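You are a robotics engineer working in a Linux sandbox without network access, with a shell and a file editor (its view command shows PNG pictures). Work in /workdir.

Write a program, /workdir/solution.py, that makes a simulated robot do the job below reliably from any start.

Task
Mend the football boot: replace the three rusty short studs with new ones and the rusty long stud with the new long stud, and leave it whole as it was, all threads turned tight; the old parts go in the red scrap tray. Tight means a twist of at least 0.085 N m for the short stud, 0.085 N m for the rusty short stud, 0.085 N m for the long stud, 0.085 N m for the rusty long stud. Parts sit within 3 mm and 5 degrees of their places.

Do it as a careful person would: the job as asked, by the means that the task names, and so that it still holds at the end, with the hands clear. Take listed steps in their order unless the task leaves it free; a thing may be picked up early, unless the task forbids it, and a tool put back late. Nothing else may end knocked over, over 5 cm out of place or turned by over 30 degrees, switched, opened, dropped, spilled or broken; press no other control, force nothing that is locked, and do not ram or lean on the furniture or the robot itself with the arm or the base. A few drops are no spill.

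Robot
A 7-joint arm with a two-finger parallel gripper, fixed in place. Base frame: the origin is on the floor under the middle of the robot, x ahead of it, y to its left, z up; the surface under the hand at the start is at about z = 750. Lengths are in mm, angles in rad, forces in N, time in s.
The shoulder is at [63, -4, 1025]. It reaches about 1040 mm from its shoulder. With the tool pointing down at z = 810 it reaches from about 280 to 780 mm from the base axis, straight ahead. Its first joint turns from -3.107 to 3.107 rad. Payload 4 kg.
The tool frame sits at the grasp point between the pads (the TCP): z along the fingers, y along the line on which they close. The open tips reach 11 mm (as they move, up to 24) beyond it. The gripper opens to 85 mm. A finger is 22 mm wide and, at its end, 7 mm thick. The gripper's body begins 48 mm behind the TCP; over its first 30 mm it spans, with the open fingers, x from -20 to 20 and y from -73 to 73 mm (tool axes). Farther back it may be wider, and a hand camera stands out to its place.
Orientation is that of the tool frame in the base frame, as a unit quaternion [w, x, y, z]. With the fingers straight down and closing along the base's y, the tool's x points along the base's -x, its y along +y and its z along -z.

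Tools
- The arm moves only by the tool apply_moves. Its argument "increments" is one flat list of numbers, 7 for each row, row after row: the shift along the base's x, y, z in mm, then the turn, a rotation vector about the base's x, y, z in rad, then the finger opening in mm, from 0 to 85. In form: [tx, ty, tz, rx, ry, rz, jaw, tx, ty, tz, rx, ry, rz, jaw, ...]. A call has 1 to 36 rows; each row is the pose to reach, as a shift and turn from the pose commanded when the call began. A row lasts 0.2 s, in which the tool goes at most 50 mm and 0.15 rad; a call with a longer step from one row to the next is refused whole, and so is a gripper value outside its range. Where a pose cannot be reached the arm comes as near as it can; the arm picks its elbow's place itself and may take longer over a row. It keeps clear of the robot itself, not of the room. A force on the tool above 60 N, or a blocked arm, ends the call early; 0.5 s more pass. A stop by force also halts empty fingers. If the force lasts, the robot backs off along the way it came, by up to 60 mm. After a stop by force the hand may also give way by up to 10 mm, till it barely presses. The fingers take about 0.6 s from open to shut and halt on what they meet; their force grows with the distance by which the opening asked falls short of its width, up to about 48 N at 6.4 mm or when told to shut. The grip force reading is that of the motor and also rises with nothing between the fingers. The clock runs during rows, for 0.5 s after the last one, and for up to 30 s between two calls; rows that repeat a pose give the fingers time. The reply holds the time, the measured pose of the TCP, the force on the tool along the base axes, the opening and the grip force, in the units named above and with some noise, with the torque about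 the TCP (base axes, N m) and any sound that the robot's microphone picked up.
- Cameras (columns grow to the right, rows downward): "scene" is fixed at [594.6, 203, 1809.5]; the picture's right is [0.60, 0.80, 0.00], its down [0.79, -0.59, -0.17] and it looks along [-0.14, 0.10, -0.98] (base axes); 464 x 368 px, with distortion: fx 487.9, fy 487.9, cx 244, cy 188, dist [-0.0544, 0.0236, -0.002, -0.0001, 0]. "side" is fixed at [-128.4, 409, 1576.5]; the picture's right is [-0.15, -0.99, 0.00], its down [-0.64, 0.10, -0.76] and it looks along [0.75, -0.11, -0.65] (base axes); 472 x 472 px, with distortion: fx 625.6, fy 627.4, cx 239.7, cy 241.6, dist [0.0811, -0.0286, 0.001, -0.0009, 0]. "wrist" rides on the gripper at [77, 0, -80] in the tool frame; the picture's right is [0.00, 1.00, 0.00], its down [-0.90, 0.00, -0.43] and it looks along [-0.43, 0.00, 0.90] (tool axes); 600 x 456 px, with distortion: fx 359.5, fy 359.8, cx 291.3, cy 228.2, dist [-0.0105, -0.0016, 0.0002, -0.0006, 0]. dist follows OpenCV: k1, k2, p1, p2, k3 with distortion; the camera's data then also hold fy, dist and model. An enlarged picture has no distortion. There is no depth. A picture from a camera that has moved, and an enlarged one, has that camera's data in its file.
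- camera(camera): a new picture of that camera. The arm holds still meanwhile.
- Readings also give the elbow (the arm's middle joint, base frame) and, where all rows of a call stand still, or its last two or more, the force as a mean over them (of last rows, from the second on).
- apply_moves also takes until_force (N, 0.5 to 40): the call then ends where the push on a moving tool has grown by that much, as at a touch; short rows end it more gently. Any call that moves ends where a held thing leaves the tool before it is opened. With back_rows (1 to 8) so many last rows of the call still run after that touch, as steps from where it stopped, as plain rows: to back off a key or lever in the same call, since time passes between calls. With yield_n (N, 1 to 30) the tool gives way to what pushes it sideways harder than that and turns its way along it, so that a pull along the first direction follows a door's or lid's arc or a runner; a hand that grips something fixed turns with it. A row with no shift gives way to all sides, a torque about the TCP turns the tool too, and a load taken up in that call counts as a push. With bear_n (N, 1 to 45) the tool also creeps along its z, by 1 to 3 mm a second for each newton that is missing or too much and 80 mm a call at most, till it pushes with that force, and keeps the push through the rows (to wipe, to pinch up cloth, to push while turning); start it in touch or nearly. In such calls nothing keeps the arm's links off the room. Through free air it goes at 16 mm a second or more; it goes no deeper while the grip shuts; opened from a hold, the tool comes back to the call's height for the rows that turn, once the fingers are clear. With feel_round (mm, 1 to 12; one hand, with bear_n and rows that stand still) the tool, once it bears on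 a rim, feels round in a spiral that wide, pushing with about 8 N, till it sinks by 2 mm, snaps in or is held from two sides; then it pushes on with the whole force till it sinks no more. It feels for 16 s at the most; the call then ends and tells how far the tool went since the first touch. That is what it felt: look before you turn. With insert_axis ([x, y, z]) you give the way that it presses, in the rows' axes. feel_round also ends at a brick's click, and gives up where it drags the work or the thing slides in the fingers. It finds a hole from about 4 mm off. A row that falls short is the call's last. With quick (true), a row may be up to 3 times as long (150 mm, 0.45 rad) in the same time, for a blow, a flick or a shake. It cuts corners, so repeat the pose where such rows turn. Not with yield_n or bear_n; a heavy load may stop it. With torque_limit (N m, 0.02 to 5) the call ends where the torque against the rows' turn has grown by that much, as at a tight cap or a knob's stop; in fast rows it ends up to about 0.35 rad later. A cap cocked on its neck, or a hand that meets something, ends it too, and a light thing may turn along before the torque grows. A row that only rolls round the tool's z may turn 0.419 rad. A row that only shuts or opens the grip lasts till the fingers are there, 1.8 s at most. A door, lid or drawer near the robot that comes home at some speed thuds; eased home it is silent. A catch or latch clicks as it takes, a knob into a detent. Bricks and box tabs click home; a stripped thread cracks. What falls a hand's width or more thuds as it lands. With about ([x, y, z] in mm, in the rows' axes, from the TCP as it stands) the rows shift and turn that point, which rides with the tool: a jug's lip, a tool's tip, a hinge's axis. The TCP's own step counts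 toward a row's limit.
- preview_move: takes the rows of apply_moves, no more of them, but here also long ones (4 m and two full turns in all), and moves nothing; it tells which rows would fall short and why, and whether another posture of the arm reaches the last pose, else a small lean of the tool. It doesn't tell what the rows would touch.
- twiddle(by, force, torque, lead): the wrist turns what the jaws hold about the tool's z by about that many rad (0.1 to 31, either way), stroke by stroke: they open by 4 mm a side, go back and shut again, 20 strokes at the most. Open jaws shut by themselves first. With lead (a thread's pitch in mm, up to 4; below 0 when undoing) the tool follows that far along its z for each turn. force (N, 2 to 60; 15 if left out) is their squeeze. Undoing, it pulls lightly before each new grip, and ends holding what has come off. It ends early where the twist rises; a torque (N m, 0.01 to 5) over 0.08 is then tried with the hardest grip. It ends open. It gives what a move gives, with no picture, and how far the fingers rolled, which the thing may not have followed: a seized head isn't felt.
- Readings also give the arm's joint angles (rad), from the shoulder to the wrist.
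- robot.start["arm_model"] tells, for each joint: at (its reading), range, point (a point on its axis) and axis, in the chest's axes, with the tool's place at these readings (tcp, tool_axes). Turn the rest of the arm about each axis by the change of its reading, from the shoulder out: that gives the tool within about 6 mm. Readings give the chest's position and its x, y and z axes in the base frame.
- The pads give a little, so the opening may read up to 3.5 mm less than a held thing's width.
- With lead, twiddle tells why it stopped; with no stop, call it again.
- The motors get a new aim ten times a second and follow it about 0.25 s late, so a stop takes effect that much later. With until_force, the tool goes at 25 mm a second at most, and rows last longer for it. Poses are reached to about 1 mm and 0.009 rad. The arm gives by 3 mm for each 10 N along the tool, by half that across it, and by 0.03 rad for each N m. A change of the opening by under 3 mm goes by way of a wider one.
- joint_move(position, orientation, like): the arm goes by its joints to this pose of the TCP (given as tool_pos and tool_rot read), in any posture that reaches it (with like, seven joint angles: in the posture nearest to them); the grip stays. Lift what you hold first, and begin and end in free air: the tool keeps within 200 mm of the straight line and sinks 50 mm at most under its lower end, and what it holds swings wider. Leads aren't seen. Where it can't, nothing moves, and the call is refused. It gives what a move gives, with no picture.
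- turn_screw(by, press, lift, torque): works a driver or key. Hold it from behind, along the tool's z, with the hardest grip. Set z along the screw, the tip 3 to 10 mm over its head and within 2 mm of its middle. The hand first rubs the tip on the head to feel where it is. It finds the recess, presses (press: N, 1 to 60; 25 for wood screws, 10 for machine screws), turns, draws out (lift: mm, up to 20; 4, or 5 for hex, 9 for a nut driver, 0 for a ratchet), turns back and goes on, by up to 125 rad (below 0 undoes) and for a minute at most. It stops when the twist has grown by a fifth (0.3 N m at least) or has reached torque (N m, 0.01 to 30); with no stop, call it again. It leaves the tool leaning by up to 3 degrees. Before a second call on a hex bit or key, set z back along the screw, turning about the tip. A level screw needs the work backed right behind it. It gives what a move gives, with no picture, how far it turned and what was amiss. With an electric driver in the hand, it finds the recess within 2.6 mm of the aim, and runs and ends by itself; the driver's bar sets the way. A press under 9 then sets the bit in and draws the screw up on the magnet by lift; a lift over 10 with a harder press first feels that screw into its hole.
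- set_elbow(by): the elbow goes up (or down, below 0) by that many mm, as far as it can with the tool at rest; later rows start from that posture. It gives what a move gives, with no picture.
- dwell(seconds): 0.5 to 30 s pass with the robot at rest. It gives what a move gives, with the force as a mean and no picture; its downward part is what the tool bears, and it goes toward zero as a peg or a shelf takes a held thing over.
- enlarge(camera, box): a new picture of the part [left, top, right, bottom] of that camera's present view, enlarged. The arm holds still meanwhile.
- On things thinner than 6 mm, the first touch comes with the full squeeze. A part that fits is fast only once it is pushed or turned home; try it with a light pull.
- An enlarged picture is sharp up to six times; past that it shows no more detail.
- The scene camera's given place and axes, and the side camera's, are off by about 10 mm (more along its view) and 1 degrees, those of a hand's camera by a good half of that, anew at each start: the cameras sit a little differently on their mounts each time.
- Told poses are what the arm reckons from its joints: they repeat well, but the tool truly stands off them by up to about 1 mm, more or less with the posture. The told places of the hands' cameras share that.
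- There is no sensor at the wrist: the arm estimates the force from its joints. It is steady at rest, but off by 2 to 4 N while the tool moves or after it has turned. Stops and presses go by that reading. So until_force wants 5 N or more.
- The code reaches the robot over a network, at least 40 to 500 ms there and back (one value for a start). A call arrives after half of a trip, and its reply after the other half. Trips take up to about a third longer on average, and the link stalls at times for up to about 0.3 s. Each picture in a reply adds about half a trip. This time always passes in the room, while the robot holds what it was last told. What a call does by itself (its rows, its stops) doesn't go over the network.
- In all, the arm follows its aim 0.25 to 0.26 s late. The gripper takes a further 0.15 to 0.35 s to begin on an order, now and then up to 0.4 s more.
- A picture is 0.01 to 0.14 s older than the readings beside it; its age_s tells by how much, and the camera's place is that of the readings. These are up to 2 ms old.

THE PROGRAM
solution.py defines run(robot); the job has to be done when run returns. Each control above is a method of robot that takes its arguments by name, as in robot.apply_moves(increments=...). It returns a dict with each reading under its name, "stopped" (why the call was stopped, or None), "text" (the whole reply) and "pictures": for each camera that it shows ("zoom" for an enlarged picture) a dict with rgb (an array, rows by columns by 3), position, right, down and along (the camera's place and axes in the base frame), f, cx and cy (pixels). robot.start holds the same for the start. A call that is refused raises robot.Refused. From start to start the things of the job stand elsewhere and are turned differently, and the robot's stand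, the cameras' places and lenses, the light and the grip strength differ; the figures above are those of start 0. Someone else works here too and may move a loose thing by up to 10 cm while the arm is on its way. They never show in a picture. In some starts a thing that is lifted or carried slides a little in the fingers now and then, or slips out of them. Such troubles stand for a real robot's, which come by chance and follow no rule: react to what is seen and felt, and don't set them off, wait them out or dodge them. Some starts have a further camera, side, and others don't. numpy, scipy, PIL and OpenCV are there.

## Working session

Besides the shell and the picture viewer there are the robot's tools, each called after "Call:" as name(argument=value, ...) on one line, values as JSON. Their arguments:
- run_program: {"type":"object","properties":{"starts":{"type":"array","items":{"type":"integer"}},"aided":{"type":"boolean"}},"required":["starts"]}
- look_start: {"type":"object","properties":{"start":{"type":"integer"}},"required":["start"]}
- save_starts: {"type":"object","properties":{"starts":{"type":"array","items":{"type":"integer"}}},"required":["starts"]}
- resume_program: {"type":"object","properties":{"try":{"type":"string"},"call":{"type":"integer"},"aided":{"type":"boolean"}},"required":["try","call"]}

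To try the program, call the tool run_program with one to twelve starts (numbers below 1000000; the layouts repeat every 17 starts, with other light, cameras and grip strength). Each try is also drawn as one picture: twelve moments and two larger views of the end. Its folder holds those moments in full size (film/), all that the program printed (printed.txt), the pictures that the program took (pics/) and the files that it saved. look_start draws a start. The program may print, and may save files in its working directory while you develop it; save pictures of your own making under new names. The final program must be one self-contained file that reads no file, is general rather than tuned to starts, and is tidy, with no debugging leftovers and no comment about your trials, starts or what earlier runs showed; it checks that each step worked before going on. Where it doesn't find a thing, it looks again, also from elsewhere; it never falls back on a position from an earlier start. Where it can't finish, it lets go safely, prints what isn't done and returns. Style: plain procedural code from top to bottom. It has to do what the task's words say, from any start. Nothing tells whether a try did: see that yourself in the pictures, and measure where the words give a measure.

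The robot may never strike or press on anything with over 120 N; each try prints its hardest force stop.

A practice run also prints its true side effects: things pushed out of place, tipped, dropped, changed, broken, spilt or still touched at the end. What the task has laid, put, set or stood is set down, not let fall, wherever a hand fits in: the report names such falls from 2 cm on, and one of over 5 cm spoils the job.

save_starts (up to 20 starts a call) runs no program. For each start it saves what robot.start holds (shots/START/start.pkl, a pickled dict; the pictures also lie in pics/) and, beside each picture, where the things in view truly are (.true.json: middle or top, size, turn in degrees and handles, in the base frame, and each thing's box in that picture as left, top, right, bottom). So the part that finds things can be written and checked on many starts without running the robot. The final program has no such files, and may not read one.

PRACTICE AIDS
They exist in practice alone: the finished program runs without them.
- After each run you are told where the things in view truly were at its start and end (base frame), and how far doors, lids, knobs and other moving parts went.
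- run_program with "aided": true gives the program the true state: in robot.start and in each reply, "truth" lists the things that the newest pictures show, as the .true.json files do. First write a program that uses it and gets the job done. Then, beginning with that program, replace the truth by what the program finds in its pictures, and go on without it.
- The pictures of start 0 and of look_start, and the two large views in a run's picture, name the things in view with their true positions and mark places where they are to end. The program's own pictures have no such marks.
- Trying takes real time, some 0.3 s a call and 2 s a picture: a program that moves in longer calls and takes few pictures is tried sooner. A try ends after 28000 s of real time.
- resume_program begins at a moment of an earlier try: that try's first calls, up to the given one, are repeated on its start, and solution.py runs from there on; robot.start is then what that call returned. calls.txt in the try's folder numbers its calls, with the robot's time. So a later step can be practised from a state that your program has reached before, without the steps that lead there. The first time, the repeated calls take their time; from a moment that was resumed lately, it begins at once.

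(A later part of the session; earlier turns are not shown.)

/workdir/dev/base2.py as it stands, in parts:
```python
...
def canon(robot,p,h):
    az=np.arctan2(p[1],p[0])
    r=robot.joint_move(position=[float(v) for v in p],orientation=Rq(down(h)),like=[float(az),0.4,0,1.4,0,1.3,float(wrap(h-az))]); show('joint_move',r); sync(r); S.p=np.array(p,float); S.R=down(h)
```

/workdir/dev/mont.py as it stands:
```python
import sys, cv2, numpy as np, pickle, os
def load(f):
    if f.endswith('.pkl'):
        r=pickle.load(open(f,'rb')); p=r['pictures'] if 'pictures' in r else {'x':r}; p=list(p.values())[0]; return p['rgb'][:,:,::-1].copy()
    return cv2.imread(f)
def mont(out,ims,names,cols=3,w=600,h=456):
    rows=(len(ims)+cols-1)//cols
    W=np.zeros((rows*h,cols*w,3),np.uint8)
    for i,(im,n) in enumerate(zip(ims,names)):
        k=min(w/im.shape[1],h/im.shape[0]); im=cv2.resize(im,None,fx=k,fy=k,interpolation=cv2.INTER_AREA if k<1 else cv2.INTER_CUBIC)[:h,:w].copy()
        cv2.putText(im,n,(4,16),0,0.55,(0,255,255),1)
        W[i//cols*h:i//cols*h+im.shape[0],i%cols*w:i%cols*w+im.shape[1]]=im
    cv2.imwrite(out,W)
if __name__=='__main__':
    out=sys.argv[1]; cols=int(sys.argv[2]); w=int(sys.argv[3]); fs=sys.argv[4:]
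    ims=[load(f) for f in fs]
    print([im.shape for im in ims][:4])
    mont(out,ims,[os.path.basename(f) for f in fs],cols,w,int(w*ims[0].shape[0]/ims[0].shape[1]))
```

View /workdir/my/m.png

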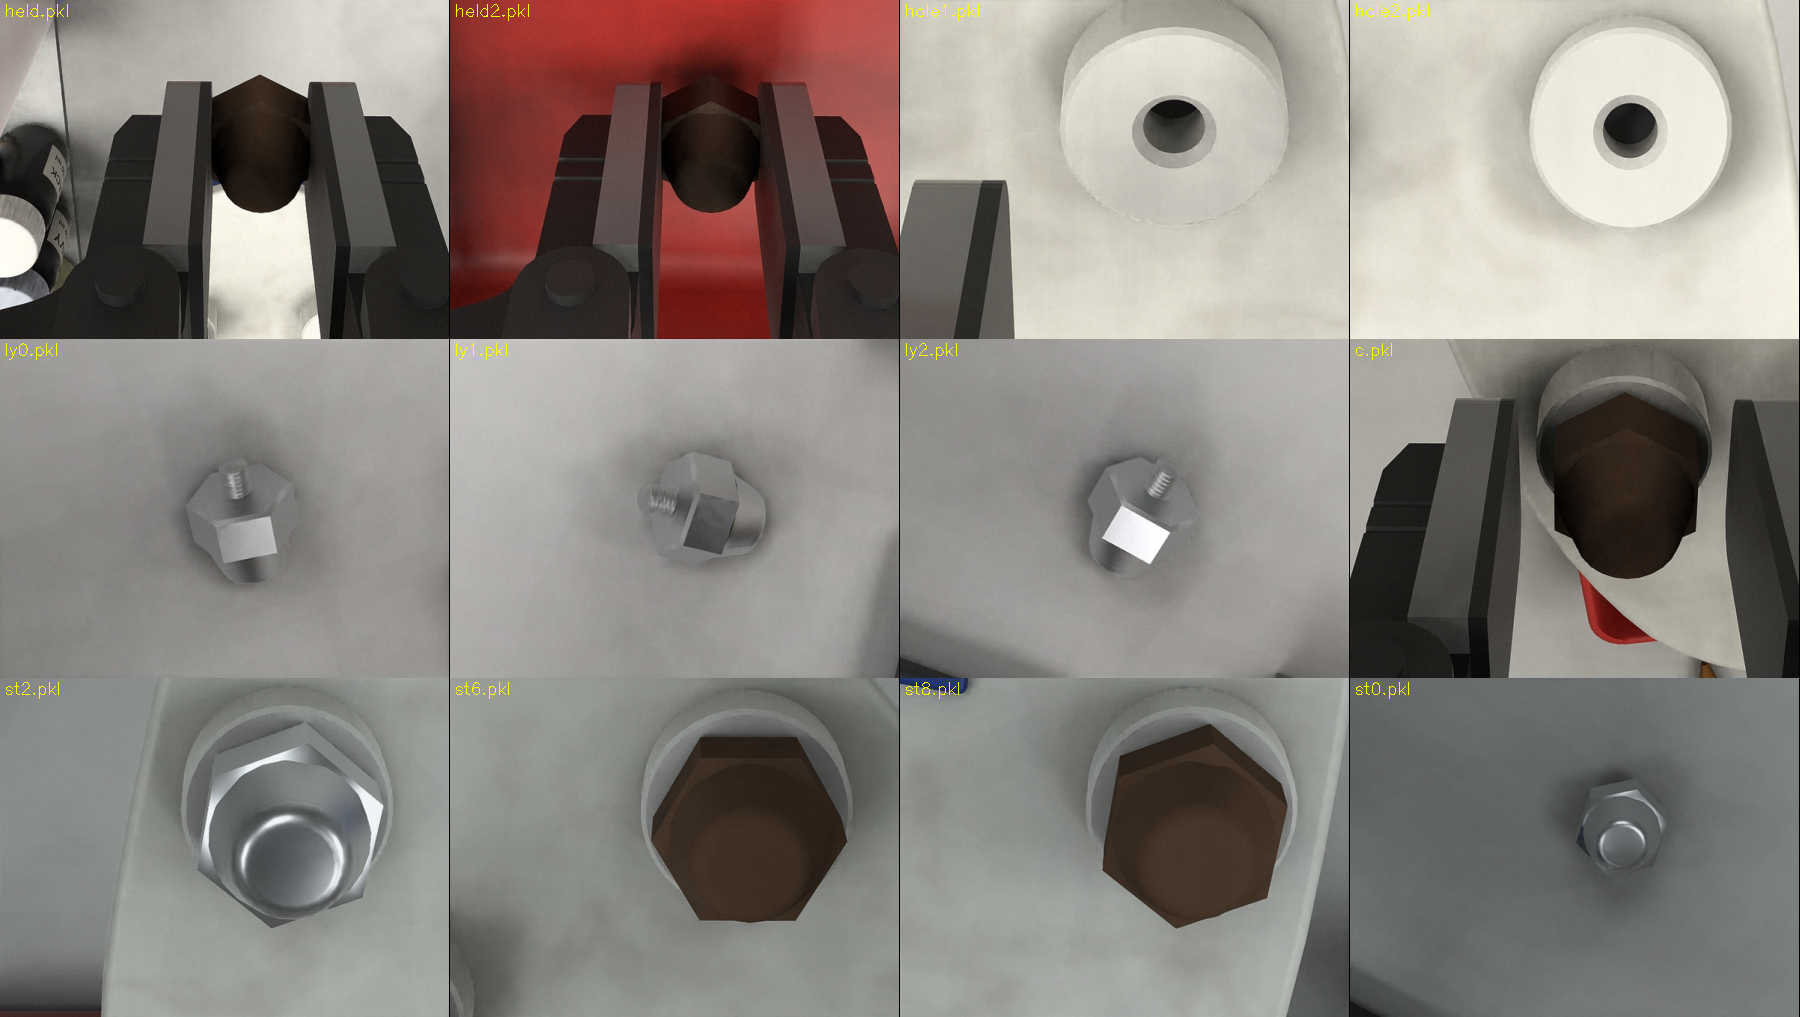

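```bash
mkdir -p /workdir/src && cd /workdir && cat > src/a_head.py <<'E'
"""Replace the rusty studs of a football boot with new ones. Lengths in mm, angles in rad."""
import cv2
import numpy as np
from scipy.ndimage import map_coordinates
from scipy.spatial import cKDTree
from scipy.spatial.transform import Rotation

DEG = np.pi / 180
UP = np.array([0.0, 0.0, 1.0])
TABLE = 750.0

# A stud's frame lies in the underside of its hexagon, with z toward the tip and y across the flats.
FLAT, HEX, SHANK, SHANK_RADIUS, TIP_RADIUS, PITCH = 8.0, 6.0, 6.0, 2.5, 4.9, 0.8
LENGTH = {"short": 16.0, "long": 23.0}

# The hand, in the tool frame.
LENS = np.array([77.0, 0.0, -80.0])
LENS_AXES = np.array([[0, 1, 0], [-0.9025, 0, -0.4307], [-0.4307, 0, 0.9025]])
PAD_HALF, PAD_LONG, PAD_THICK, PAD_SKIN = 11.0, 37.5, 7.5, 1.5


# ---------------------------------------------------------------- geometry

def spin(vector):
    return Rotation.from_rotvec(vector).as_matrix()


def frame(place=(0, 0, 0), turn=np.eye(3)):
    pose = np.eye(4)
    pose[:3, :3], pose[:3, 3] = turn, place
    return pose


def carry(pose, points):
    return np.asarray(points, float) @ pose[:3, :3].T + pose[:3, 3]


def wrap(angle):
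    return (angle + np.pi) % (2 * np.pi) - np.pi


def bearing(vector):
    return np.arctan2(vector[1], vector[0])


def unit(vectors):
    return vectors / (np.linalg.norm(vectors, axis=-1, keepdims=True) + 1e-12)


def fingertip(opening):
    """How far the fingertips reach beyond the TCP."""
    return np.sqrt(57.5 ** 2 - (opening / 2 - 5.7) ** 2) - 33.0

E
cat > src/b_edges.py <<'E'

# ---------------------------------------------------------------- pictures and edge models

def project(shot, points):
    local = carry(np.linalg.inv(shot["pose"]), points)
    return shot["centre"] + shot["f"] * local[..., :2] / local[..., 2:]


def on_level(shot, pixels, height):
    """Where the rays through these pixels meet a level plane."""
    flat = (np.asarray(pixels, float) - shot["centre"]) / shot["f"]
    rays = np.concatenate([flat, np.ones_like(flat[..., :1])], -1) @ shot["pose"][:3, :3].T
    eye = shot["pose"][:3, 3]
    return eye + rays * (height - eye[2]) / rays[..., 2:]


def edges(shot):
    """Thin edges as vectors of twice their normal's angle, of length near 1 where they are clear."""
    if "edges" not in shot:
        light = np.log(shot["rgb"].astype(np.float32) + 30)
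        band = cv2.GaussianBlur(light, (0, 0), 1.3) - cv2.GaussianBlur(light, (0, 0), 5)
        gx, gy = cv2.Sobel(band, -1, 1, 0, scale=1 / 8), cv2.Sobel(band, -1, 0, 1, scale=1 / 8)
        plain = cv2.GaussianBlur(light, (0, 0), 1.3)
        px, py = cv2.Sobel(plain, -1, 1, 0, scale=1 / 8), cv2.Sobel(plain, -1, 0, 1, scale=1 / 8)
        real = (gx * px + gy * py).sum(2) > 0
        c, s = (gx * gx - gy * gy).mean(2), (2 * gx * gy).mean(2)
        size, angle = np.hypot(c, s), np.arctan2(s, c) / 2
        v, u = np.indices(size.shape, dtype=np.float32)
        for side in (-1, 1):
            real &= size >= cv2.remap(size, u + side * np.cos(angle), v + side * np.sin(angle), cv2.INTER_LINEAR)
        floor = 8 * np.median(size) + 1e-6
        shot["edges"] = np.dstack([c, s]) * (real / (size + floor))[..., None]
    return shot["edges"]


def strokes(lines, spacing=0.5):
    """Points along straight lines, each given by its two ends, and their directions."""
    points, tangents = [], []
    for a, b in np.asarray(lines, float):
        count = max(1, round(np.linalg.norm(b - a) / spacing))
        points.append(a + np.outer((np.arange(count) + 0.5) / count, b - a))
        tangents.append(np.tile(unit(b - a), (count, 1)))
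    return np.concatenate(points), np.concatenate(tangents)


def ring(radius, height, sides=36):
    angles = np.linspace(0, 2 * np.pi, sides + 1)
    corners = np.c_[radius * np.cos(angles), radius * np.sin(angles), np.full(sides + 1, height)]
    return list(zip(corners[:-1], corners[1:]))


def drawn(shot, outline, pose):
    """A model's edge points in view: their places in the model, their pixels and their normals."""
    points, tangents = outline(shot, pose)
    pixels = project(shot, carry(pose, points))
    along = unit(project(shot, carry(pose, points + 0.1 * tangents)) - pixels)
    return points, pixels, along[:, ::-1] * [-1, 1]


def doubled(normals):
    return np.c_[normals[:, 0] ** 2 - normals[:, 1] ** 2, 2 * normals[:, 0] * normals[:, 1]]


def profile(shot, pixels, normals, offsets):
    """How well the picture's edges agree with each model point, at offsets along its normal."""
    if "soft" not in shot:
        shot["soft"] = cv2.GaussianBlur(edges(shot), (0, 0), 1.0) * 2.5
    spots = (pixels[:, None] + offsets[:, None] * normals[:, None]).astype(np.float32)
    found = cv2.remap(shot["soft"], spots[..., 0], spots[..., 1], cv2.INTER_LINEAR)
    return (found * doubled(normals)[:, None]).sum(2)


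def slide(shot, outline, pose, blur=3.0):
    """The best shift of a model's outline over the picture: its score and the new pixel of its origin."""
    key = ("coarse", blur)
    if key not in shot:
        small = cv2.GaussianBlur(edges(shot), (0, 0), blur)[::2, ::2] * 2.5 * blur
        shot[key] = cv2.copyMakeBorder(small, 40, 40, 40, 40, cv2.BORDER_CONSTANT)
    _, pixels, normals = drawn(shot, outline, pose)
    corner = pixels.min(0)
    cells = np.round((pixels - corner) / 2).astype(int)
    stencil = np.zeros((*(cells.max(0)[::-1] + 1), 2), np.float32)
    np.add.at(stencil, (cells[:, 1], cells[:, 0]), doubled(normals) / len(cells))
    _, score, _, at = cv2.minMaxLoc(cv2.matchTemplate(shot[key], stencil, cv2.TM_CCORR))
    return score, project(shot, pose[:3, 3]) + 2 * (np.array(at) - 40) - corner


def snap(shots, outline, pose, freedom, reaches=(8, 5, 3, 2, 2)):
    """Pull a model onto the edges of the pictures. Each row of freedom is a likely shift and turn
    about the model's origin, in base axes. Returns the pose and the share of the outline found."""
    freedom, start = np.asarray(freedom, float), pose

    def moved(amounts):
        step = amounts @ freedom
        return frame(start[:3, 3] + step[:3], spin(step[3:]) @ start[:3, :3])

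    amounts = np.zeros(len(freedom))
    for reach in reaches:
        offsets = np.arange(-reach, reach + 0.1, 0.25)
        slopes, gaps, weights = [], [], []
        for shot in shots:
            points, pixels, normals = drawn(shot, outline, moved(amounts))
            fit = profile(shot, pixels, normals, offsets) * (1 - 0.3 * (offsets / reach) ** 2)
            gaps.append(offsets[fit.argmax(1)])
            weights.append(np.clip(fit.max(1), 0, 1) ** 2)
            nudged = [project(shot, carry(moved(amounts + e), points)) for e in 0.01 * np.eye(len(freedom))]
            slopes.append(100 * ((np.array(nudged) - pixels) * normals).sum(2).T)
        slopes, gaps, weights = map(np.concatenate, (slopes, gaps, weights))
        step = np.zeros(len(freedom))
        for _ in range(6):
            weighted = slopes.T * 0.1 * weights / (1 + ((gaps - slopes @ step) / (0.35 * reach)) ** 2)
            step = np.linalg.solve(weighted @ slopes + np.eye(len(step)), weighted @ gaps - amounts)
        amounts = amounts + step
    found = [profile(shot, *drawn(shot, outline, moved(amounts))[1:], np.linspace(-1.5, 1.5, 7)) for shot in shots]
    return moved(amounts), float(np.clip(np.concatenate(found).max(1), -1, 1).mean())


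def pad_outline(shot, pose):
    """The edges of the two finger pads that the hand camera sees."""
    end = fingertip(shot["opening"])
    top, lines = end - PAD_LONG, []
    for side in (-1, 1):
        face, skin, back = side * (shot["opening"] / 2 + np.array([0, PAD_SKIN, PAD_THICK]))
        lines += [((PAD_HALF, y, top), (PAD_HALF, y, end)) for y in (skin, back)]
        lines += [((PAD_HALF, face, z), (PAD_HALF, back, z)) for z in (top, end, end)]
        lines += [((PAD_HALF, face, end), (-PAD_HALF, face, end)), ((-PAD_HALF, face, end), (-PAD_HALF, face, top))]
    points, tangents = strokes(lines)
    return points - LENS, tangents

E
cat > dev/t.py <<'E'
import sys, pickle, glob, numpy as np, cv2
sys.path.insert(0,'/workdir/dev')
exec(''.join(open(f).read() for f in sorted(glob.glob('/workdir/src/[a-y]_*.py'))))
from mont import mont
def raw(f):
    r=pickle.load(open(f,'rb')); p=list(r['pictures'].values())[0]
    A=np.array([p['right'],p['down'],p['along']]).T; A=Rotation.from_matrix(A).as_matrix()
    return dict(rgb=p['rgb'],pose=frame(p['position'],A),f=p['f'],centre=np.array([p['cx'],p['cy']]),truth=r.get('truth'))
NOM=frame(LENS,Rotation.from_matrix(LENS_AXES.T).as_matrix())
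def overlay(shot,outline,pose,k=1):
    im=cv2.resize(shot['rgb'][:,:,::-1].copy(),None,fx=k,fy=k)
    for u in drawn(shot,outline,pose)[1]: cv2.circle(im,tuple(np.round(((u+.5)*k-.5)*8).astype(int)),5,(0,255,0),-1,cv2.LINE_AA,3)
    return im
def edgeim(shot):
    e=edges(shot); h=np.dstack([(np.arctan2(e[...,1],e[...,0])%(2*np.pi))*90/np.pi,np.full(e.shape[:2],150),255*np.linalg.norm(e,axis=2)]).astype(np.uint8)
    return cv2.cvtColor(h,cv2.COLOR_HSV2BGR)
def calib(st,names=(('fing50',50.),('fing20',20.))):
    shots=[]
    for n,w in names:
        s=raw('/workdir/runs/007_start%d/%s.pkl'%(st,n)); s['pose']=NOM.copy(); s['opening']=w; shots.append(s)
    best=max((( *slide(shots[-1],lambda s,p:(lambda a:(a[0]+LENS,a[1]))(pad_outline(s,p)),frame([0,0,dz]),4.),dz) for dz in range(-18,19,3)),key=lambda t:t[0])
    t=on_level(shots[-1],best[1],best[2])
    pose=frame(LENS+t)
    fr=np.diag([8,8,8,.012,.012,.012])
    pose,sc=snap(shots,pad_outline,pose,fr,(16,12,8,8,5,3,2,2,2))
    mount=np.linalg.inv(pose@frame(-LENS))@NOM
    return mount,sc,shots,pose,best
E
cat > dev/t1.py <<'E'
exec(open('/workdir/dev/t.py').read())
import time
ims=[]
for st in (1,5,15,11):
    t=time.time(); m,sc,shots,pose,best=calib(st)
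    print(st,np.round(best[0],2),best[2],np.round(m[:3,3]-LENS,2),np.round(Rotation.from_matrix(m[:3,:3]@NOM[:3,:3].T).as_rotvec()/DEG,2),round(sc,2),round(time.time()-t,2))
    ims+=[overlay(s,pad_outline,pose) for s in shots]+[edgeim(shots[1])]
mont('my/m.png',ims[:9],['']*9,3,600,453)
E
python3 dev/t1.py
```

```text
1 0.68 0 [-3.51 -5.49  6.67] [0.34 0.36 0.07] 0.57 0.29
5 0.73 -3 [ 1.39 -4.29  9.85] [0.48 0.57 0.31] 0.57 0.24
15 0.62 -18 [-11.     1.51  15.95] [-0.45  1.32  0.41] 0.54 0.23
11 0.82 9 [ 0.88 -2.8  -2.22] [ 0.18 -0.03 -0.65] 0.6 0.23
```

View /workdir/my/m.png

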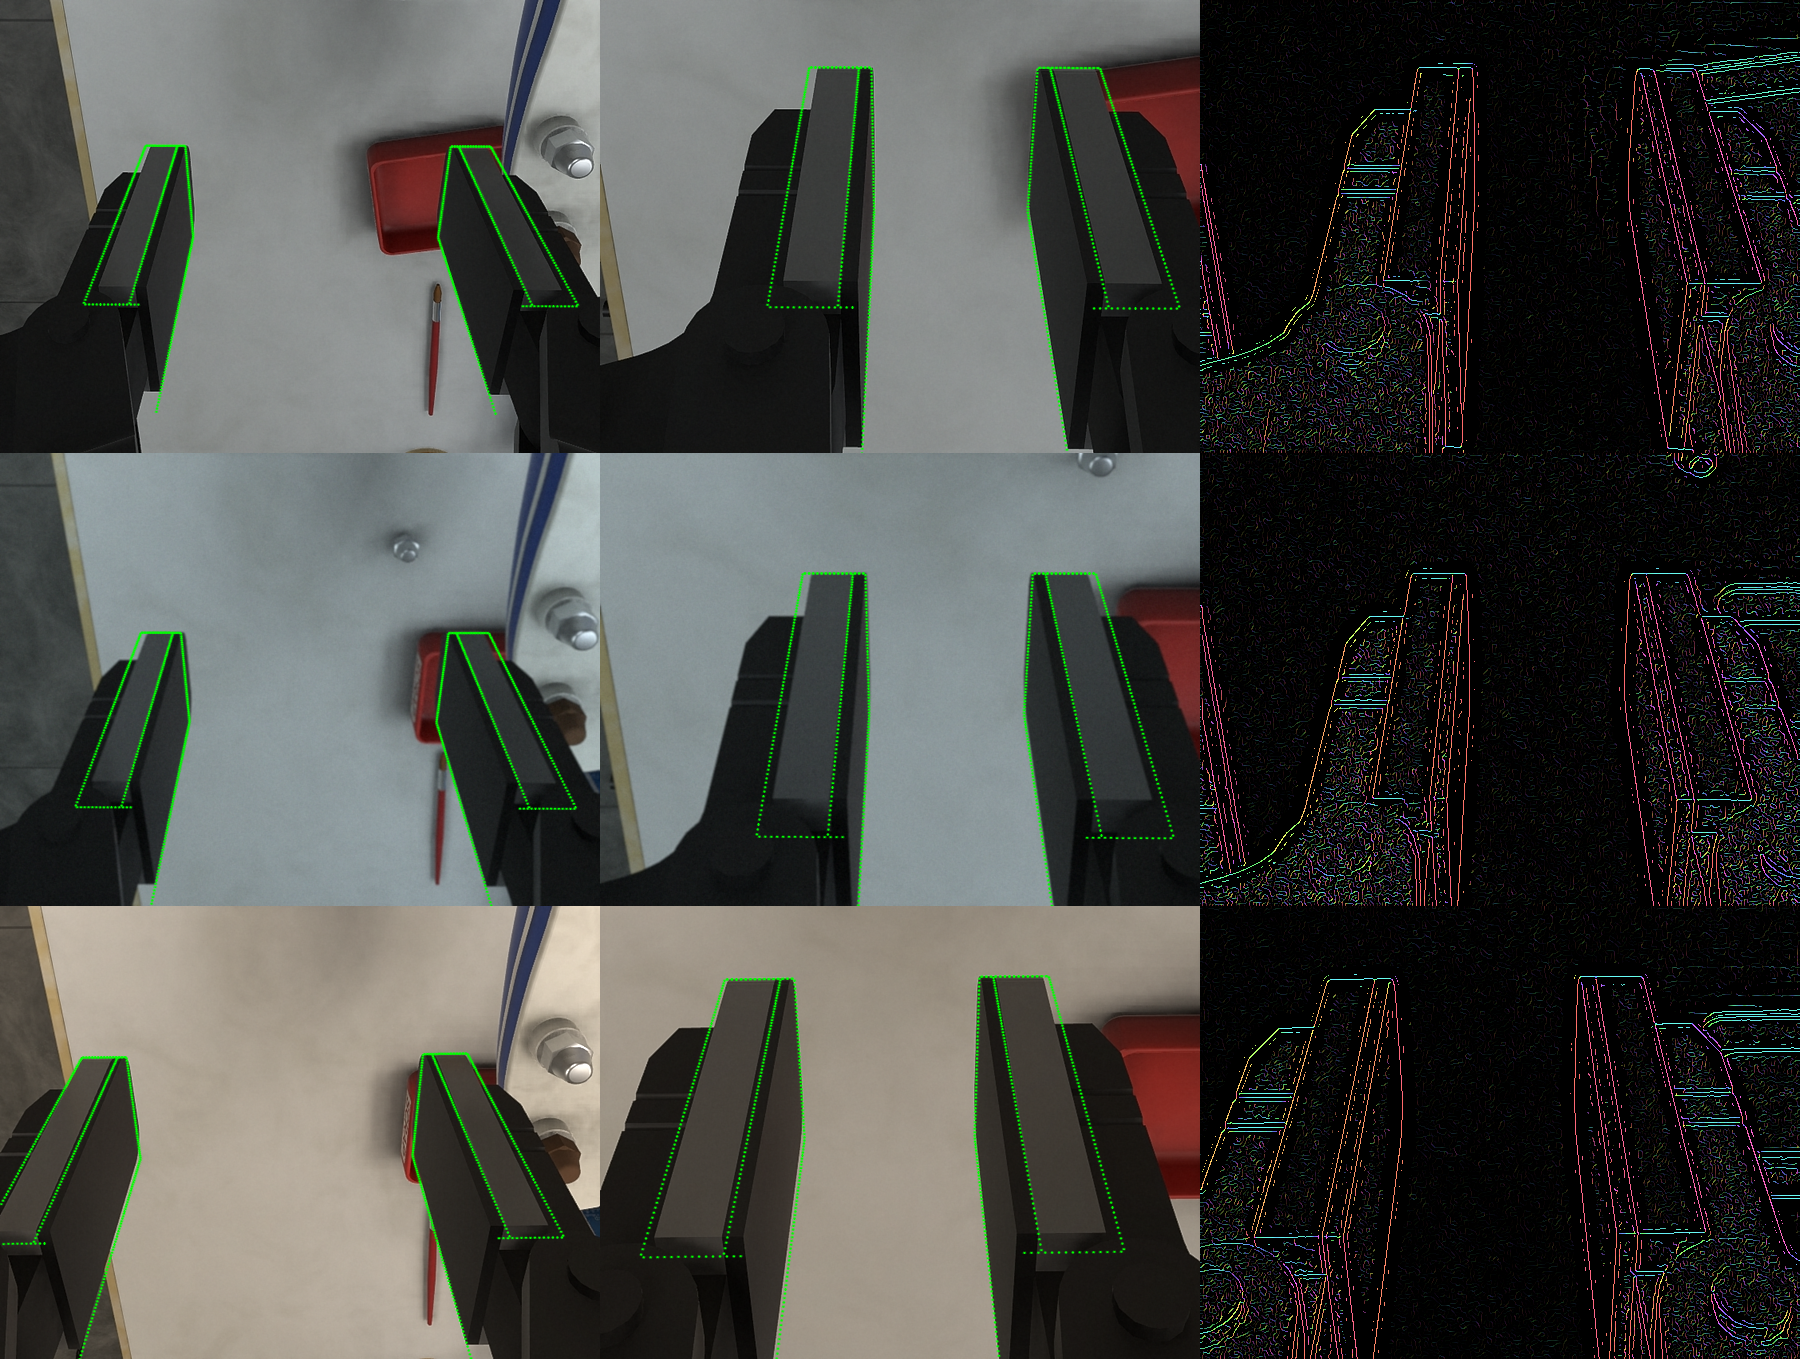

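```bash
cd /workdir && python3 - <<'E'
import re
s=open('src/b_edges.py').read()
a=s.index('        light = np.log'); b=s.index('    return shot["edges"]')
s=s[:a]+'''        light = np.log(shot["rgb"].astype(np.float32) + 30)
        fine, coarse = (cv2.GaussianBlur(light, (0, 0), blur) for blur in (1.3, 4.0))
        gx, gy, bx, by = (cv2.Sobel(image, -1, *order, scale=1 / 8)
                          for image in (fine, fine - coarse) for order in ((1, 0), (0, 1)))
        c, s = (gx * gx - gy * gy).mean(2), (2 * gx * gy).mean(2)
        size, angle = np.hypot(c, s), np.arctan2(s, c) / 2
        sharp = np.clip((gx * bx + gy * by).mean(2), 0, size)
        floor = 8 * np.median(sharp) + 1e-6
        v, u = np.indices(size.shape, dtype=np.float32)
        for side in (-1, 1):
            sharp *= size >= cv2.remap(size, u + side * np.cos(angle), v + side * np.sin(angle), cv2.INTER_LINEAR)
        shot["edges"] = np.dstack([np.cos(2 * angle), np.sin(2 * angle)]) * (sharp / (sharp + floor))[..., None]
'''+s[b:]
open('src/b_edges.py','w').write(s)
E
cat > dev/t2.py <<'E'
exec(open('/workdir/dev/t.py').read())
a=raw('runs/007_start15/fing20.pkl'); b=raw('runs/007_start1/fing50.pkl')
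def st(s,box,k):
    x0,y0,x1,y1=box; im=np.clip(s['rgb'][y0:y1,x0:x1,::-1].astype(float)*2.5,0,255).astype(np.uint8); return cv2.resize(im,None,fx=k,fy=k,interpolation=cv2.INTER_CUBIC)
ims=[st(a,(0,50,300,453),2),st(b,(60,120,260,420),3),edgeim(a),edgeim(raw('runs/008_start11/ly1.pkl')),edgeim(raw('runs/007_start1/st0.pkl')),edgeim(raw('runs/006_start2/held2.pkl'))]
W=np.zeros((1260,1800,3),np.uint8)
W[:806,:600]=ims[0]; W[:806,600:1200]=ims[1][:806]; W[:453,1200:]=ims[2]
for i in range(3): W[806:806+453,600*i:600*i+600]=ims[3+i]
cv2.imwrite('my/m.png',W)
E
python3 dev/t2.py
```

```text
(no output)
```

View /workdir/my/m.png

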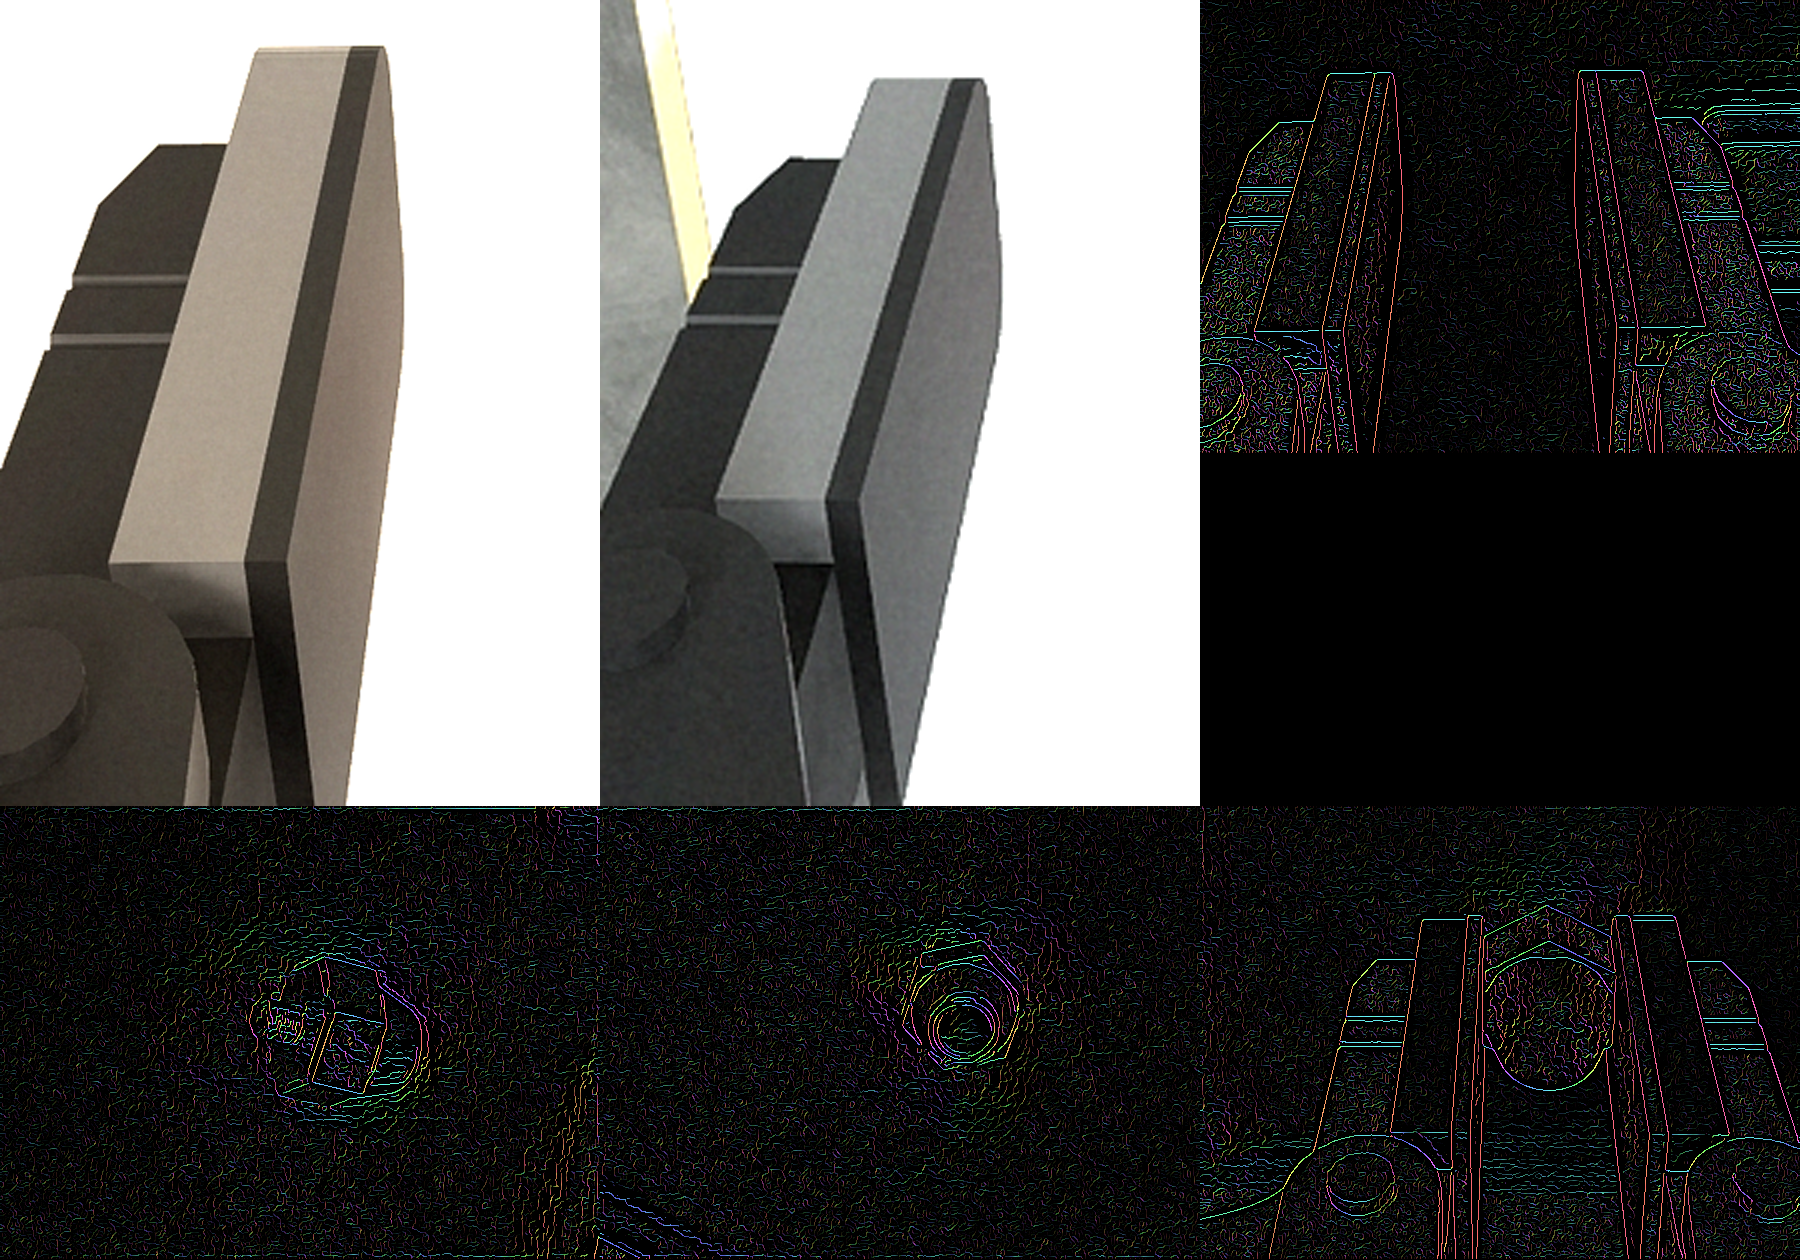

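```bash
cd /workdir && python3 - <<'E'
s=open('src/b_edges.py').read()
s=s.replace('''        sharp = np.clip((gx * bx + gy * by).mean(2), 0, size)
        floor = 8 * np.median(sharp) + 1e-6
''','''        sharp = np.clip((gx * bx + gy * by).mean(2) - 0.2 * size, 0, size)
        floor = 4 * np.median(size) + 1e-6
''')
a=s.index('def pad_outline')
s=s[:a]+'''def pad_outline(shot, pose):
    """The edges of the two finger pads that the hand camera sees, from the camera's given place."""
    end, bend = fingertip(shot["opening"]), PAD_CORNER
    top, lines = end - PAD_LONG, []
    brow = (PAD_HALF - 0.16 * bend, end - 0.46 * bend)
    for side in (-1, 1):
        face, skin, back = side * (shot["opening"] / 2 + PAD_GAP + np.array([0, PAD_SKIN, PAD_THICK]))
        lines += [((PAD_HALF, y, top), (PAD_HALF, y, end - bend)) for y in (face, skin, back)]
        lines += [((x, face, z), (x, back, z)) for x, z in ((PAD_HALF, top), brow, brow)]
        lines += [((PAD_HALF - bend, face, end), (bend - PAD_HALF, face, end)),
                  ((-PAD_HALF, face, end - bend), (-PAD_HALF, face, top)),
                  ((-PAD_HALF, face, top), (PAD_HALF, face, top))]
    points, tangents = strokes(lines)
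    return points - LENS, tangents

'''
open('src/b_edges.py','w').write(s)
s=open('src/a_head.py').read()
s=s.replace('PAD_HALF, PAD_LONG, PAD_THICK, PAD_SKIN = 11.0, 37.5, 7.5, 1.5','PAD_HALF, PAD_LONG, PAD_THICK, PAD_SKIN, PAD_CORNER, PAD_GAP = 11.0, 37.5, 7.0, 1.5, 3.0, 0.0')
open('src/a_head.py','w').write(s)
E
cat > dev/t3.py <<'E'
exec(open('/workdir/dev/t.py').read())
from scipy.optimize import minimize
C={st:calib(st) for st in (1,5,15,11)}
fr=np.diag([8,8,8,.012,.012,.012])
def f(x,show=False):
    global PAD_LONG,PAD_THICK,PAD_SKIN,PAD_CORNER,PAD_GAP
    PAD_LONG,PAD_THICK,PAD_SKIN,PAD_CORNER,PAD_GAP=x
    tot=0; ims=[]
    for st,(m,sc,shots,pose,b) in C.items():
        pose,sc=snap(shots,pad_outline,pose,fr,(12,8,5,3,2))
        s2=np.mean([profile(s,*drawn(s,pad_outline,pose)[1:],np.zeros(1)).mean() for s in shots])
        tot+=sc+s2
        if show:
            m=np.linalg.inv(pose@frame(-LENS))@NOM
            print(st,np.round(m[:3,3]-LENS,2),np.round(Rotation.from_matrix(m[:3,:3]@NOM[:3,:3].T).as_rotvec()/DEG,2),round(sc,2),round(s2,2))
            ims+=[overlay(s,pad_outline,pose) for s in shots]
    if show: mont('my/m.png',ims[:6],['']*9,3,600,453)
    return -tot
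x0=np.array([37.5,7.0,1.5,3,0])
r=minimize(f,x0,method='Nelder-Mead',options=dict(maxfev=200,initial_simplex=np.r_[[x0],x0+np.diag([-1,-.4,.2,1,.3])]))
print(r.x,r.fun); f(r.x,True)
E
time python3 dev/t3.py
```

```text
[37.31311277  6.59528709  1.55433606  4.84158305  0.14359032] -6.8057180954062515
1 [-2.15 -5.77  4.29] [ 0.45 -0.45 -0.16] 0.88 0.86
5 [ 1.45 -3.87  5.26] [0.66 0.91 0.47] 0.84 0.8
15 [-9.32  1.96 16.05] [-0.31 -0.5   0.51] 0.85 0.84
11 [ 1.61 -3.04 -6.14] [ 0.22 -0.18 -0.81] 0.88 0.85
real	0m28.204s
user	0m28.003s
sys	0m0.211s
```

View /workdir/my/m.png

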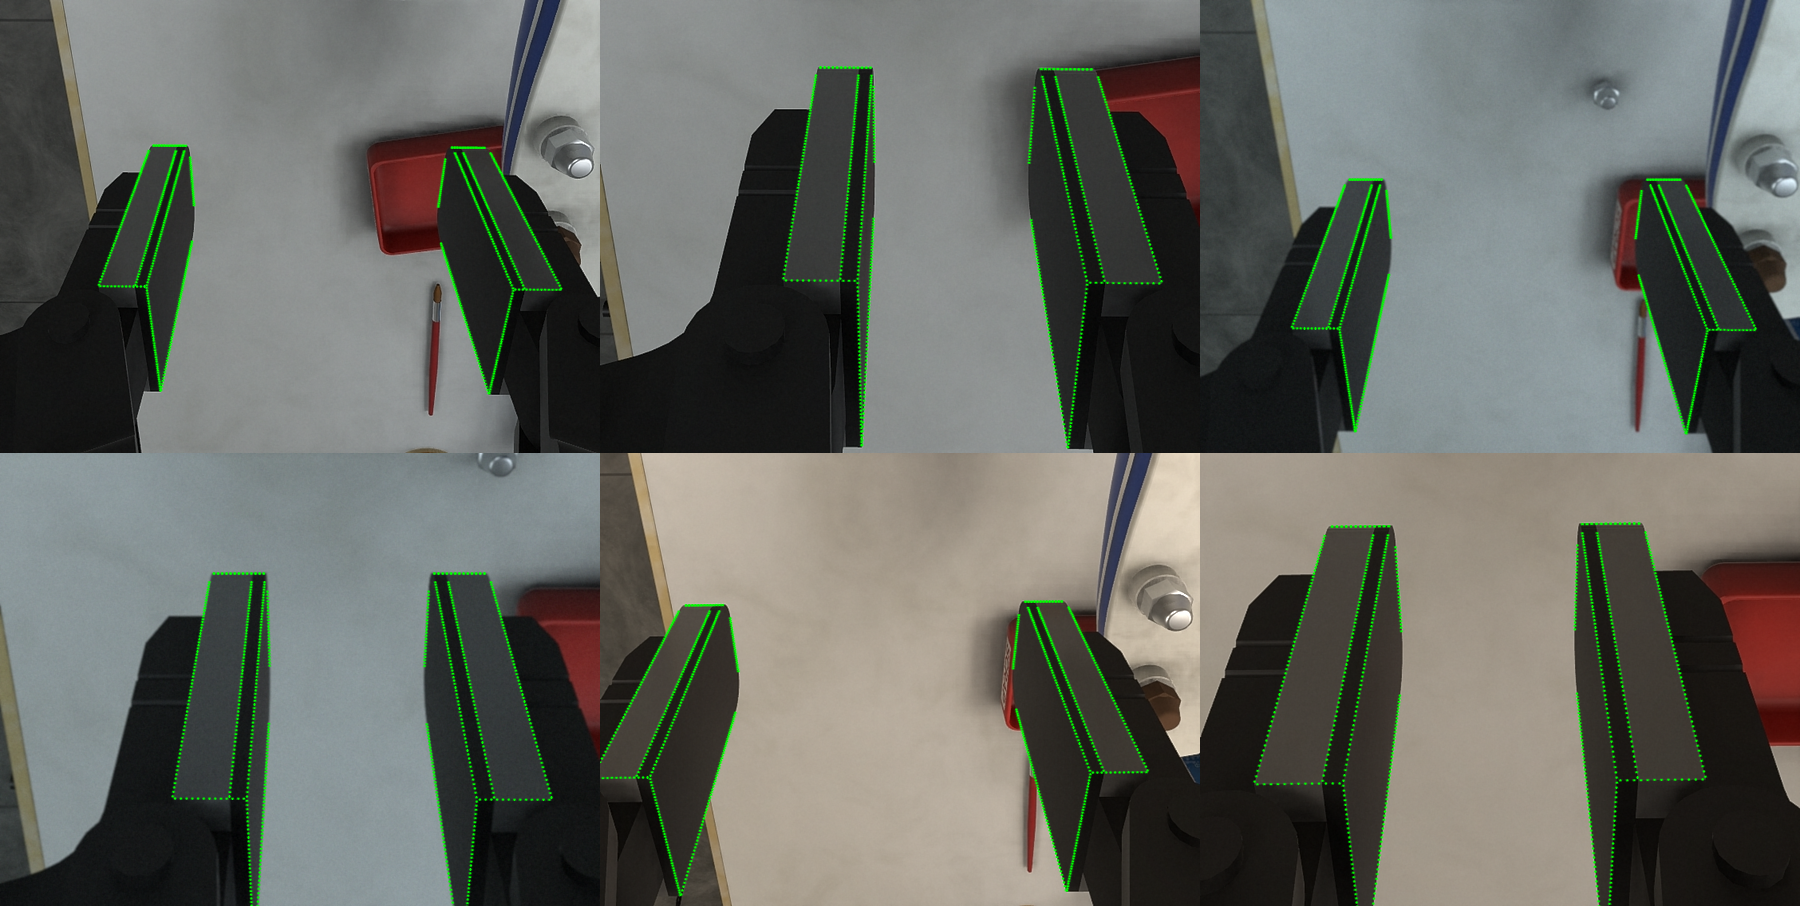

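```bash
cd /workdir && sed -i 's/= 11.0, 37.5, 7.0, 1.5, 3.0, 0.0/= 11.0, 37.3, 6.6, 1.55, 4.85, 0.15/' src/a_head.py && cat > src/c_stud.py <<'E'

def stud_outline(kind):
    """The outline function of a short or a long stud."""
    length, corner, base = LENGTH[kind], FLAT / np.cos(30 * DEG), CONE_BASE
    slope = (base - TIP_RADIUS) / (length - TIP_DROP - HEX)
    upper, lower = ring(corner, HEX, 6), ring(corner, HEX_LOW, 6)
    lines = upper + lower + [(a[0], b[0]) for a, b in zip(upper, lower)]
    fixed = strokes(lines + ring(base, HEX) + ring(TIP_RADIUS, length - TIP_DROP) + ring(SHANK_RADIUS, -SHANK, 18))
    flats = np.array([[0, 1], [0.866, 0.5], [0.866, -0.5]]).T

    def outline(shot, pose):
        eye = carry(np.linalg.inv(pose), shot["pose"][:3, 3])
        flanks = []
        for radius, low, high, taper in ((base, HEX, length - TIP_DROP, slope), (SHANK_RADIUS, -SHANK, 0, 0)):
            graze = np.arccos(np.clip((radius - taper * (eye[2] - low)) / np.hypot(*eye[:2]), -1, 1))
            for angle in bearing(eye) + np.array([-graze, graze]):
                out = np.array([np.cos(angle), np.sin(angle), 0])
                flanks.append((radius * out + low * UP, (radius - taper * (high - low)) * out + high * UP))
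        points, tangents = map(np.concatenate, zip(fixed, strokes(flanks)))
        sight = points[:, None] + unit(eye - points)[:, None] * np.arange(1, 22, 1.2)[:, None]
        z, across = sight[..., 2], np.hypot(sight[..., 0], sight[..., 1])
        solid = (z > 0) & (z < HEX) & (abs(sight[..., :2] @ flats).max(-1) < FLAT - 0.1)
        solid |= (z >= HEX) & (z < length - TIP_DROP) & (across < base - slope * (z - HEX) - 0.1)
        solid |= (z > -SHANK) & (z <= 0) & (across < SHANK_RADIUS - 0.1)
        seen = ~solid.any(1) & (carry(pose, points)[:, 2] > shot.get("ground", TABLE) - 1)
        return points[seen], tangents[seen]

    return outline

E
sed -i 's/^LENGTH = /CONE_BASE, TIP_DROP, HEX_LOW = 7.7, 0.8, 0.8\nLENGTH = /' src/a_head.py
cat >> dev/t.py <<'E'
def shot_of(f,mount):
    s=raw(f); s['tool']=s['pose']@np.linalg.inv(NOM); s['pose']=s['tool']@mount; return s
LEVEL=np.diag([3,3,0,0,0,.2])[[0,1,5]]
def find_up(s,kind,z,xy):
    o=stud_outline(kind)
    c=[(*slide(s,o,frame([*xy,z],spin(UP*a))),a) for a in np.arange(0,60,6)*DEG]
    sc,px,a=max(c,key=lambda t:t[0])
    p,q=snap([s],o,frame(on_level(s,px,z),spin(UP*a)),LEVEL)
    return p,sc,q
E
cat > dev/t4.py <<'E'
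exec(open('/workdir/dev/t.py').read())
import time
ims=[]
for st in (1,5,15,11):
    m=calib(st)[0]
    T=pickle.load(open('shots/%d/start.pkl'%st,'rb'))
    for n in (0,1,3,4,2,6,8):
        try: s=shot_of('runs/007_start%d/st%d.pkl'%(st,n),m)
        except FileNotFoundError: continue
        cand=[t for t in s['truth'] if 'stud' in t['name'] and 'rack' not in t['name']]
        t=min(cand,key=lambda t:np.linalg.norm(project(s,np.array(t['centre']))-[300,226]))
        if t['tilt']>20: continue
        kind='long' if 'long' in t['name'] else 'short'; z=t['foot_top_z'][0]+6
        if z>760: s['ground']=z
        t0=time.time(); p,sc,q=find_up(s,kind,z,t['centre'][:2]); dt=time.time()-t0
        p2,sc2,q2=find_up(s,'long' if kind=='short' else 'short',z,t['centre'][:2])
        e=p[:3,3]-[*t['centre'][:2],z]
        print(st,n,'%-16s'%t['name'],z,'err base',np.round(e[:2],1),'tool',np.round((s['tool'][:3,:3].T@e)[:2],1),'yaw',round((bearing(p[:3,0])/DEG-t['yaw']+30)%60-30,1),'sc %.2f %.2f other %.2f %.2f'%(sc,q,sc2,q2),'%.2fs'%dt)
        c=project(s,p[:3,3]+UP*6).astype(int); k=110 if z<800 else 170
        im=overlay(s,stud_outline(kind),p,2); im=cv2.copyMakeBorder(im,400,400,400,400,0); ims.append(im[2*(c[1]-k)+400:2*(c[1]+k)+400,2*(c[0]-k)+400:2*(c[0]+k)+400])
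mont('my/m.png',ims[:15],['']*15,5,360,360)
E
python3 dev/t4.py
```

```text
1 0 short stud       756.0 err base [0.1 1.1] tool [0.2 1.1] yaw -28.9 sc 0.94 0.59 other 0.75 0.49 0.16s
1 1 short stud       770.0 err base [-1.  -0.1] tool [ 0.2 -1. ] yaw -29.9 sc 1.06 0.71 other 0.93 0.63 0.17s
1 3 short stud       770.0 err base [-0.3 -0.1] tool [ 0.  -0.4] yaw -29.8 sc 1.06 0.69 other 0.91 0.59 0.17s
1 4 long stud        770.0 err base [-0.1  1.5] tool [0.5 1.4] yaw -29.8 sc 0.98 0.68 other 0.84 0.58 0.18s
1 2 short stud       913.0 err base [-0.5  0.5] tool [ 0.1 -0.7] yaw -28.1 sc 0.83 0.60 other 0.57 0.45 0.14s
1 6 rusty short stud 913.0 err base [0.9 1.2] tool [-1.2  0.9] yaw -28.7 sc 0.59 0.46 other 0.47 0.40 0.14s
1 8 rusty short stud 913.0 err base [-0.5  0.1] tool [-0.1 -0.5] yaw 29.8 sc 0.61 0.50 other 0.45 0.40 0.14s
5 0 short stud       756.0 err base [0.6 0.2] tool [-0.6 -0.1] yaw 29.6 sc 1.03 0.66 other 0.72 0.51 0.17s
5 1 short stud       770.0 err base [ 0.2 -1.1] tool [-0.8 -0.8] yaw 29.2 sc 0.95 0.64 other 0.79 0.56 0.18s
5 3 short stud       770.0 err base [ 0.9 -0.9] tool [-1.2 -0.3] yaw -29.9 sc 0.98 0.66 other 0.78 0.53 0.18s
5 4 long stud        770.0 err base [ 1.  -0.1] tool [-0.9 -0.6] yaw -28.1 sc 0.85 0.60 other 0.73 0.52 0.18s
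5 2 short stud       913.0 err base [-0.1 -1.3] tool [-1.3 -0.3] yaw 30.0 sc 0.79 0.53 other 0.51 0.36 0.13s
5 6 rusty short stud 913.0 err base [-0.1  0.3] tool [-0.2  0.2] yaw 29.8 sc 0.55 0.41 other 0.45 0.35 0.14s
5 8 rusty short stud 913.0 err base [-0.1 -1.3] tool [-1.2 -0.4] yaw -29.6 sc 0.56 0.42 other 0.39 0.34 0.14s
15 0 short stud       756.0 err base [1.6 0.9] tool [-1.8 -0. ] yaw -28.9 sc 0.97 0.62 other 0.76 0.52 0.16s
15 1 short stud       770.0 err base [1.1 0.5] tool [-0.7  1. ] yaw 29.7 sc 1.05 0.70 other 0.93 0.62 0.15s
15 3 short stud       770.0 err base [ 1.3 -0.1] tool [-1.2  0.6] yaw -29.5 sc 1.08 0.70 other 0.91 0.61 0.16s
15 4 long stud        770.0 err base [1.8 1.3] tool [-2.2  0.3] yaw 30.0 sc 0.95 0.66 other 0.79 0.55 0.16s
15 2 short stud       913.0 err base [ 0.5 -0.1] tool [-0.2  0.5] yaw -28.6 sc 0.87 0.55 other 0.60 0.40 0.13s
15 6 rusty short stud 913.0 err base [0.8 1. ] tool [-1.3 -0.2] yaw -29.5 sc 0.64 0.43 other 0.54 0.38 0.13s
15 8 rusty short stud 913.0 err base [ 0.3 -0.3] tool [-0.4  0.2] yaw 29.7 sc 0.59 0.45 other 0.42 0.35 0.13s
11 1 short stud       770.0 err base [ 0.3 -0.1] tool [-0.1  0.3] yaw 29.9 sc 0.80 0.72 other 0.90 0.64 0.17s
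11 3 short stud       770.0 err base [0.1 0.2] tool [0.1 0.2] yaw 30.0 sc 1.06 0.72 other 0.88 0.63 0.16s
11 4 short stud       770.0 err base [-32.3  40.1] tool [-29.6 -42.2] yaw 2.2 sc 0.38 0.16 other 0.50 0.37 0.17s
11 2 short stud       913.0 err base [-0.7 -0.4] tool [-0.7 -0.3] yaw 29.9 sc 0.45 0.31 other 0.27 0.21 0.13s
11 6 rusty short stud 913.0 err base [-0.3 -0.5] tool [-0.6  0.2] yaw 29.7 sc 0.73 0.54 other 0.48 0.41 0.14s
11 8 rusty short stud 913.0 err base [0.8 0.4] tool [-0.9  0.2] yaw -30.0 sc 0.35 0.28 other 0.30 0.27 0.14s
```

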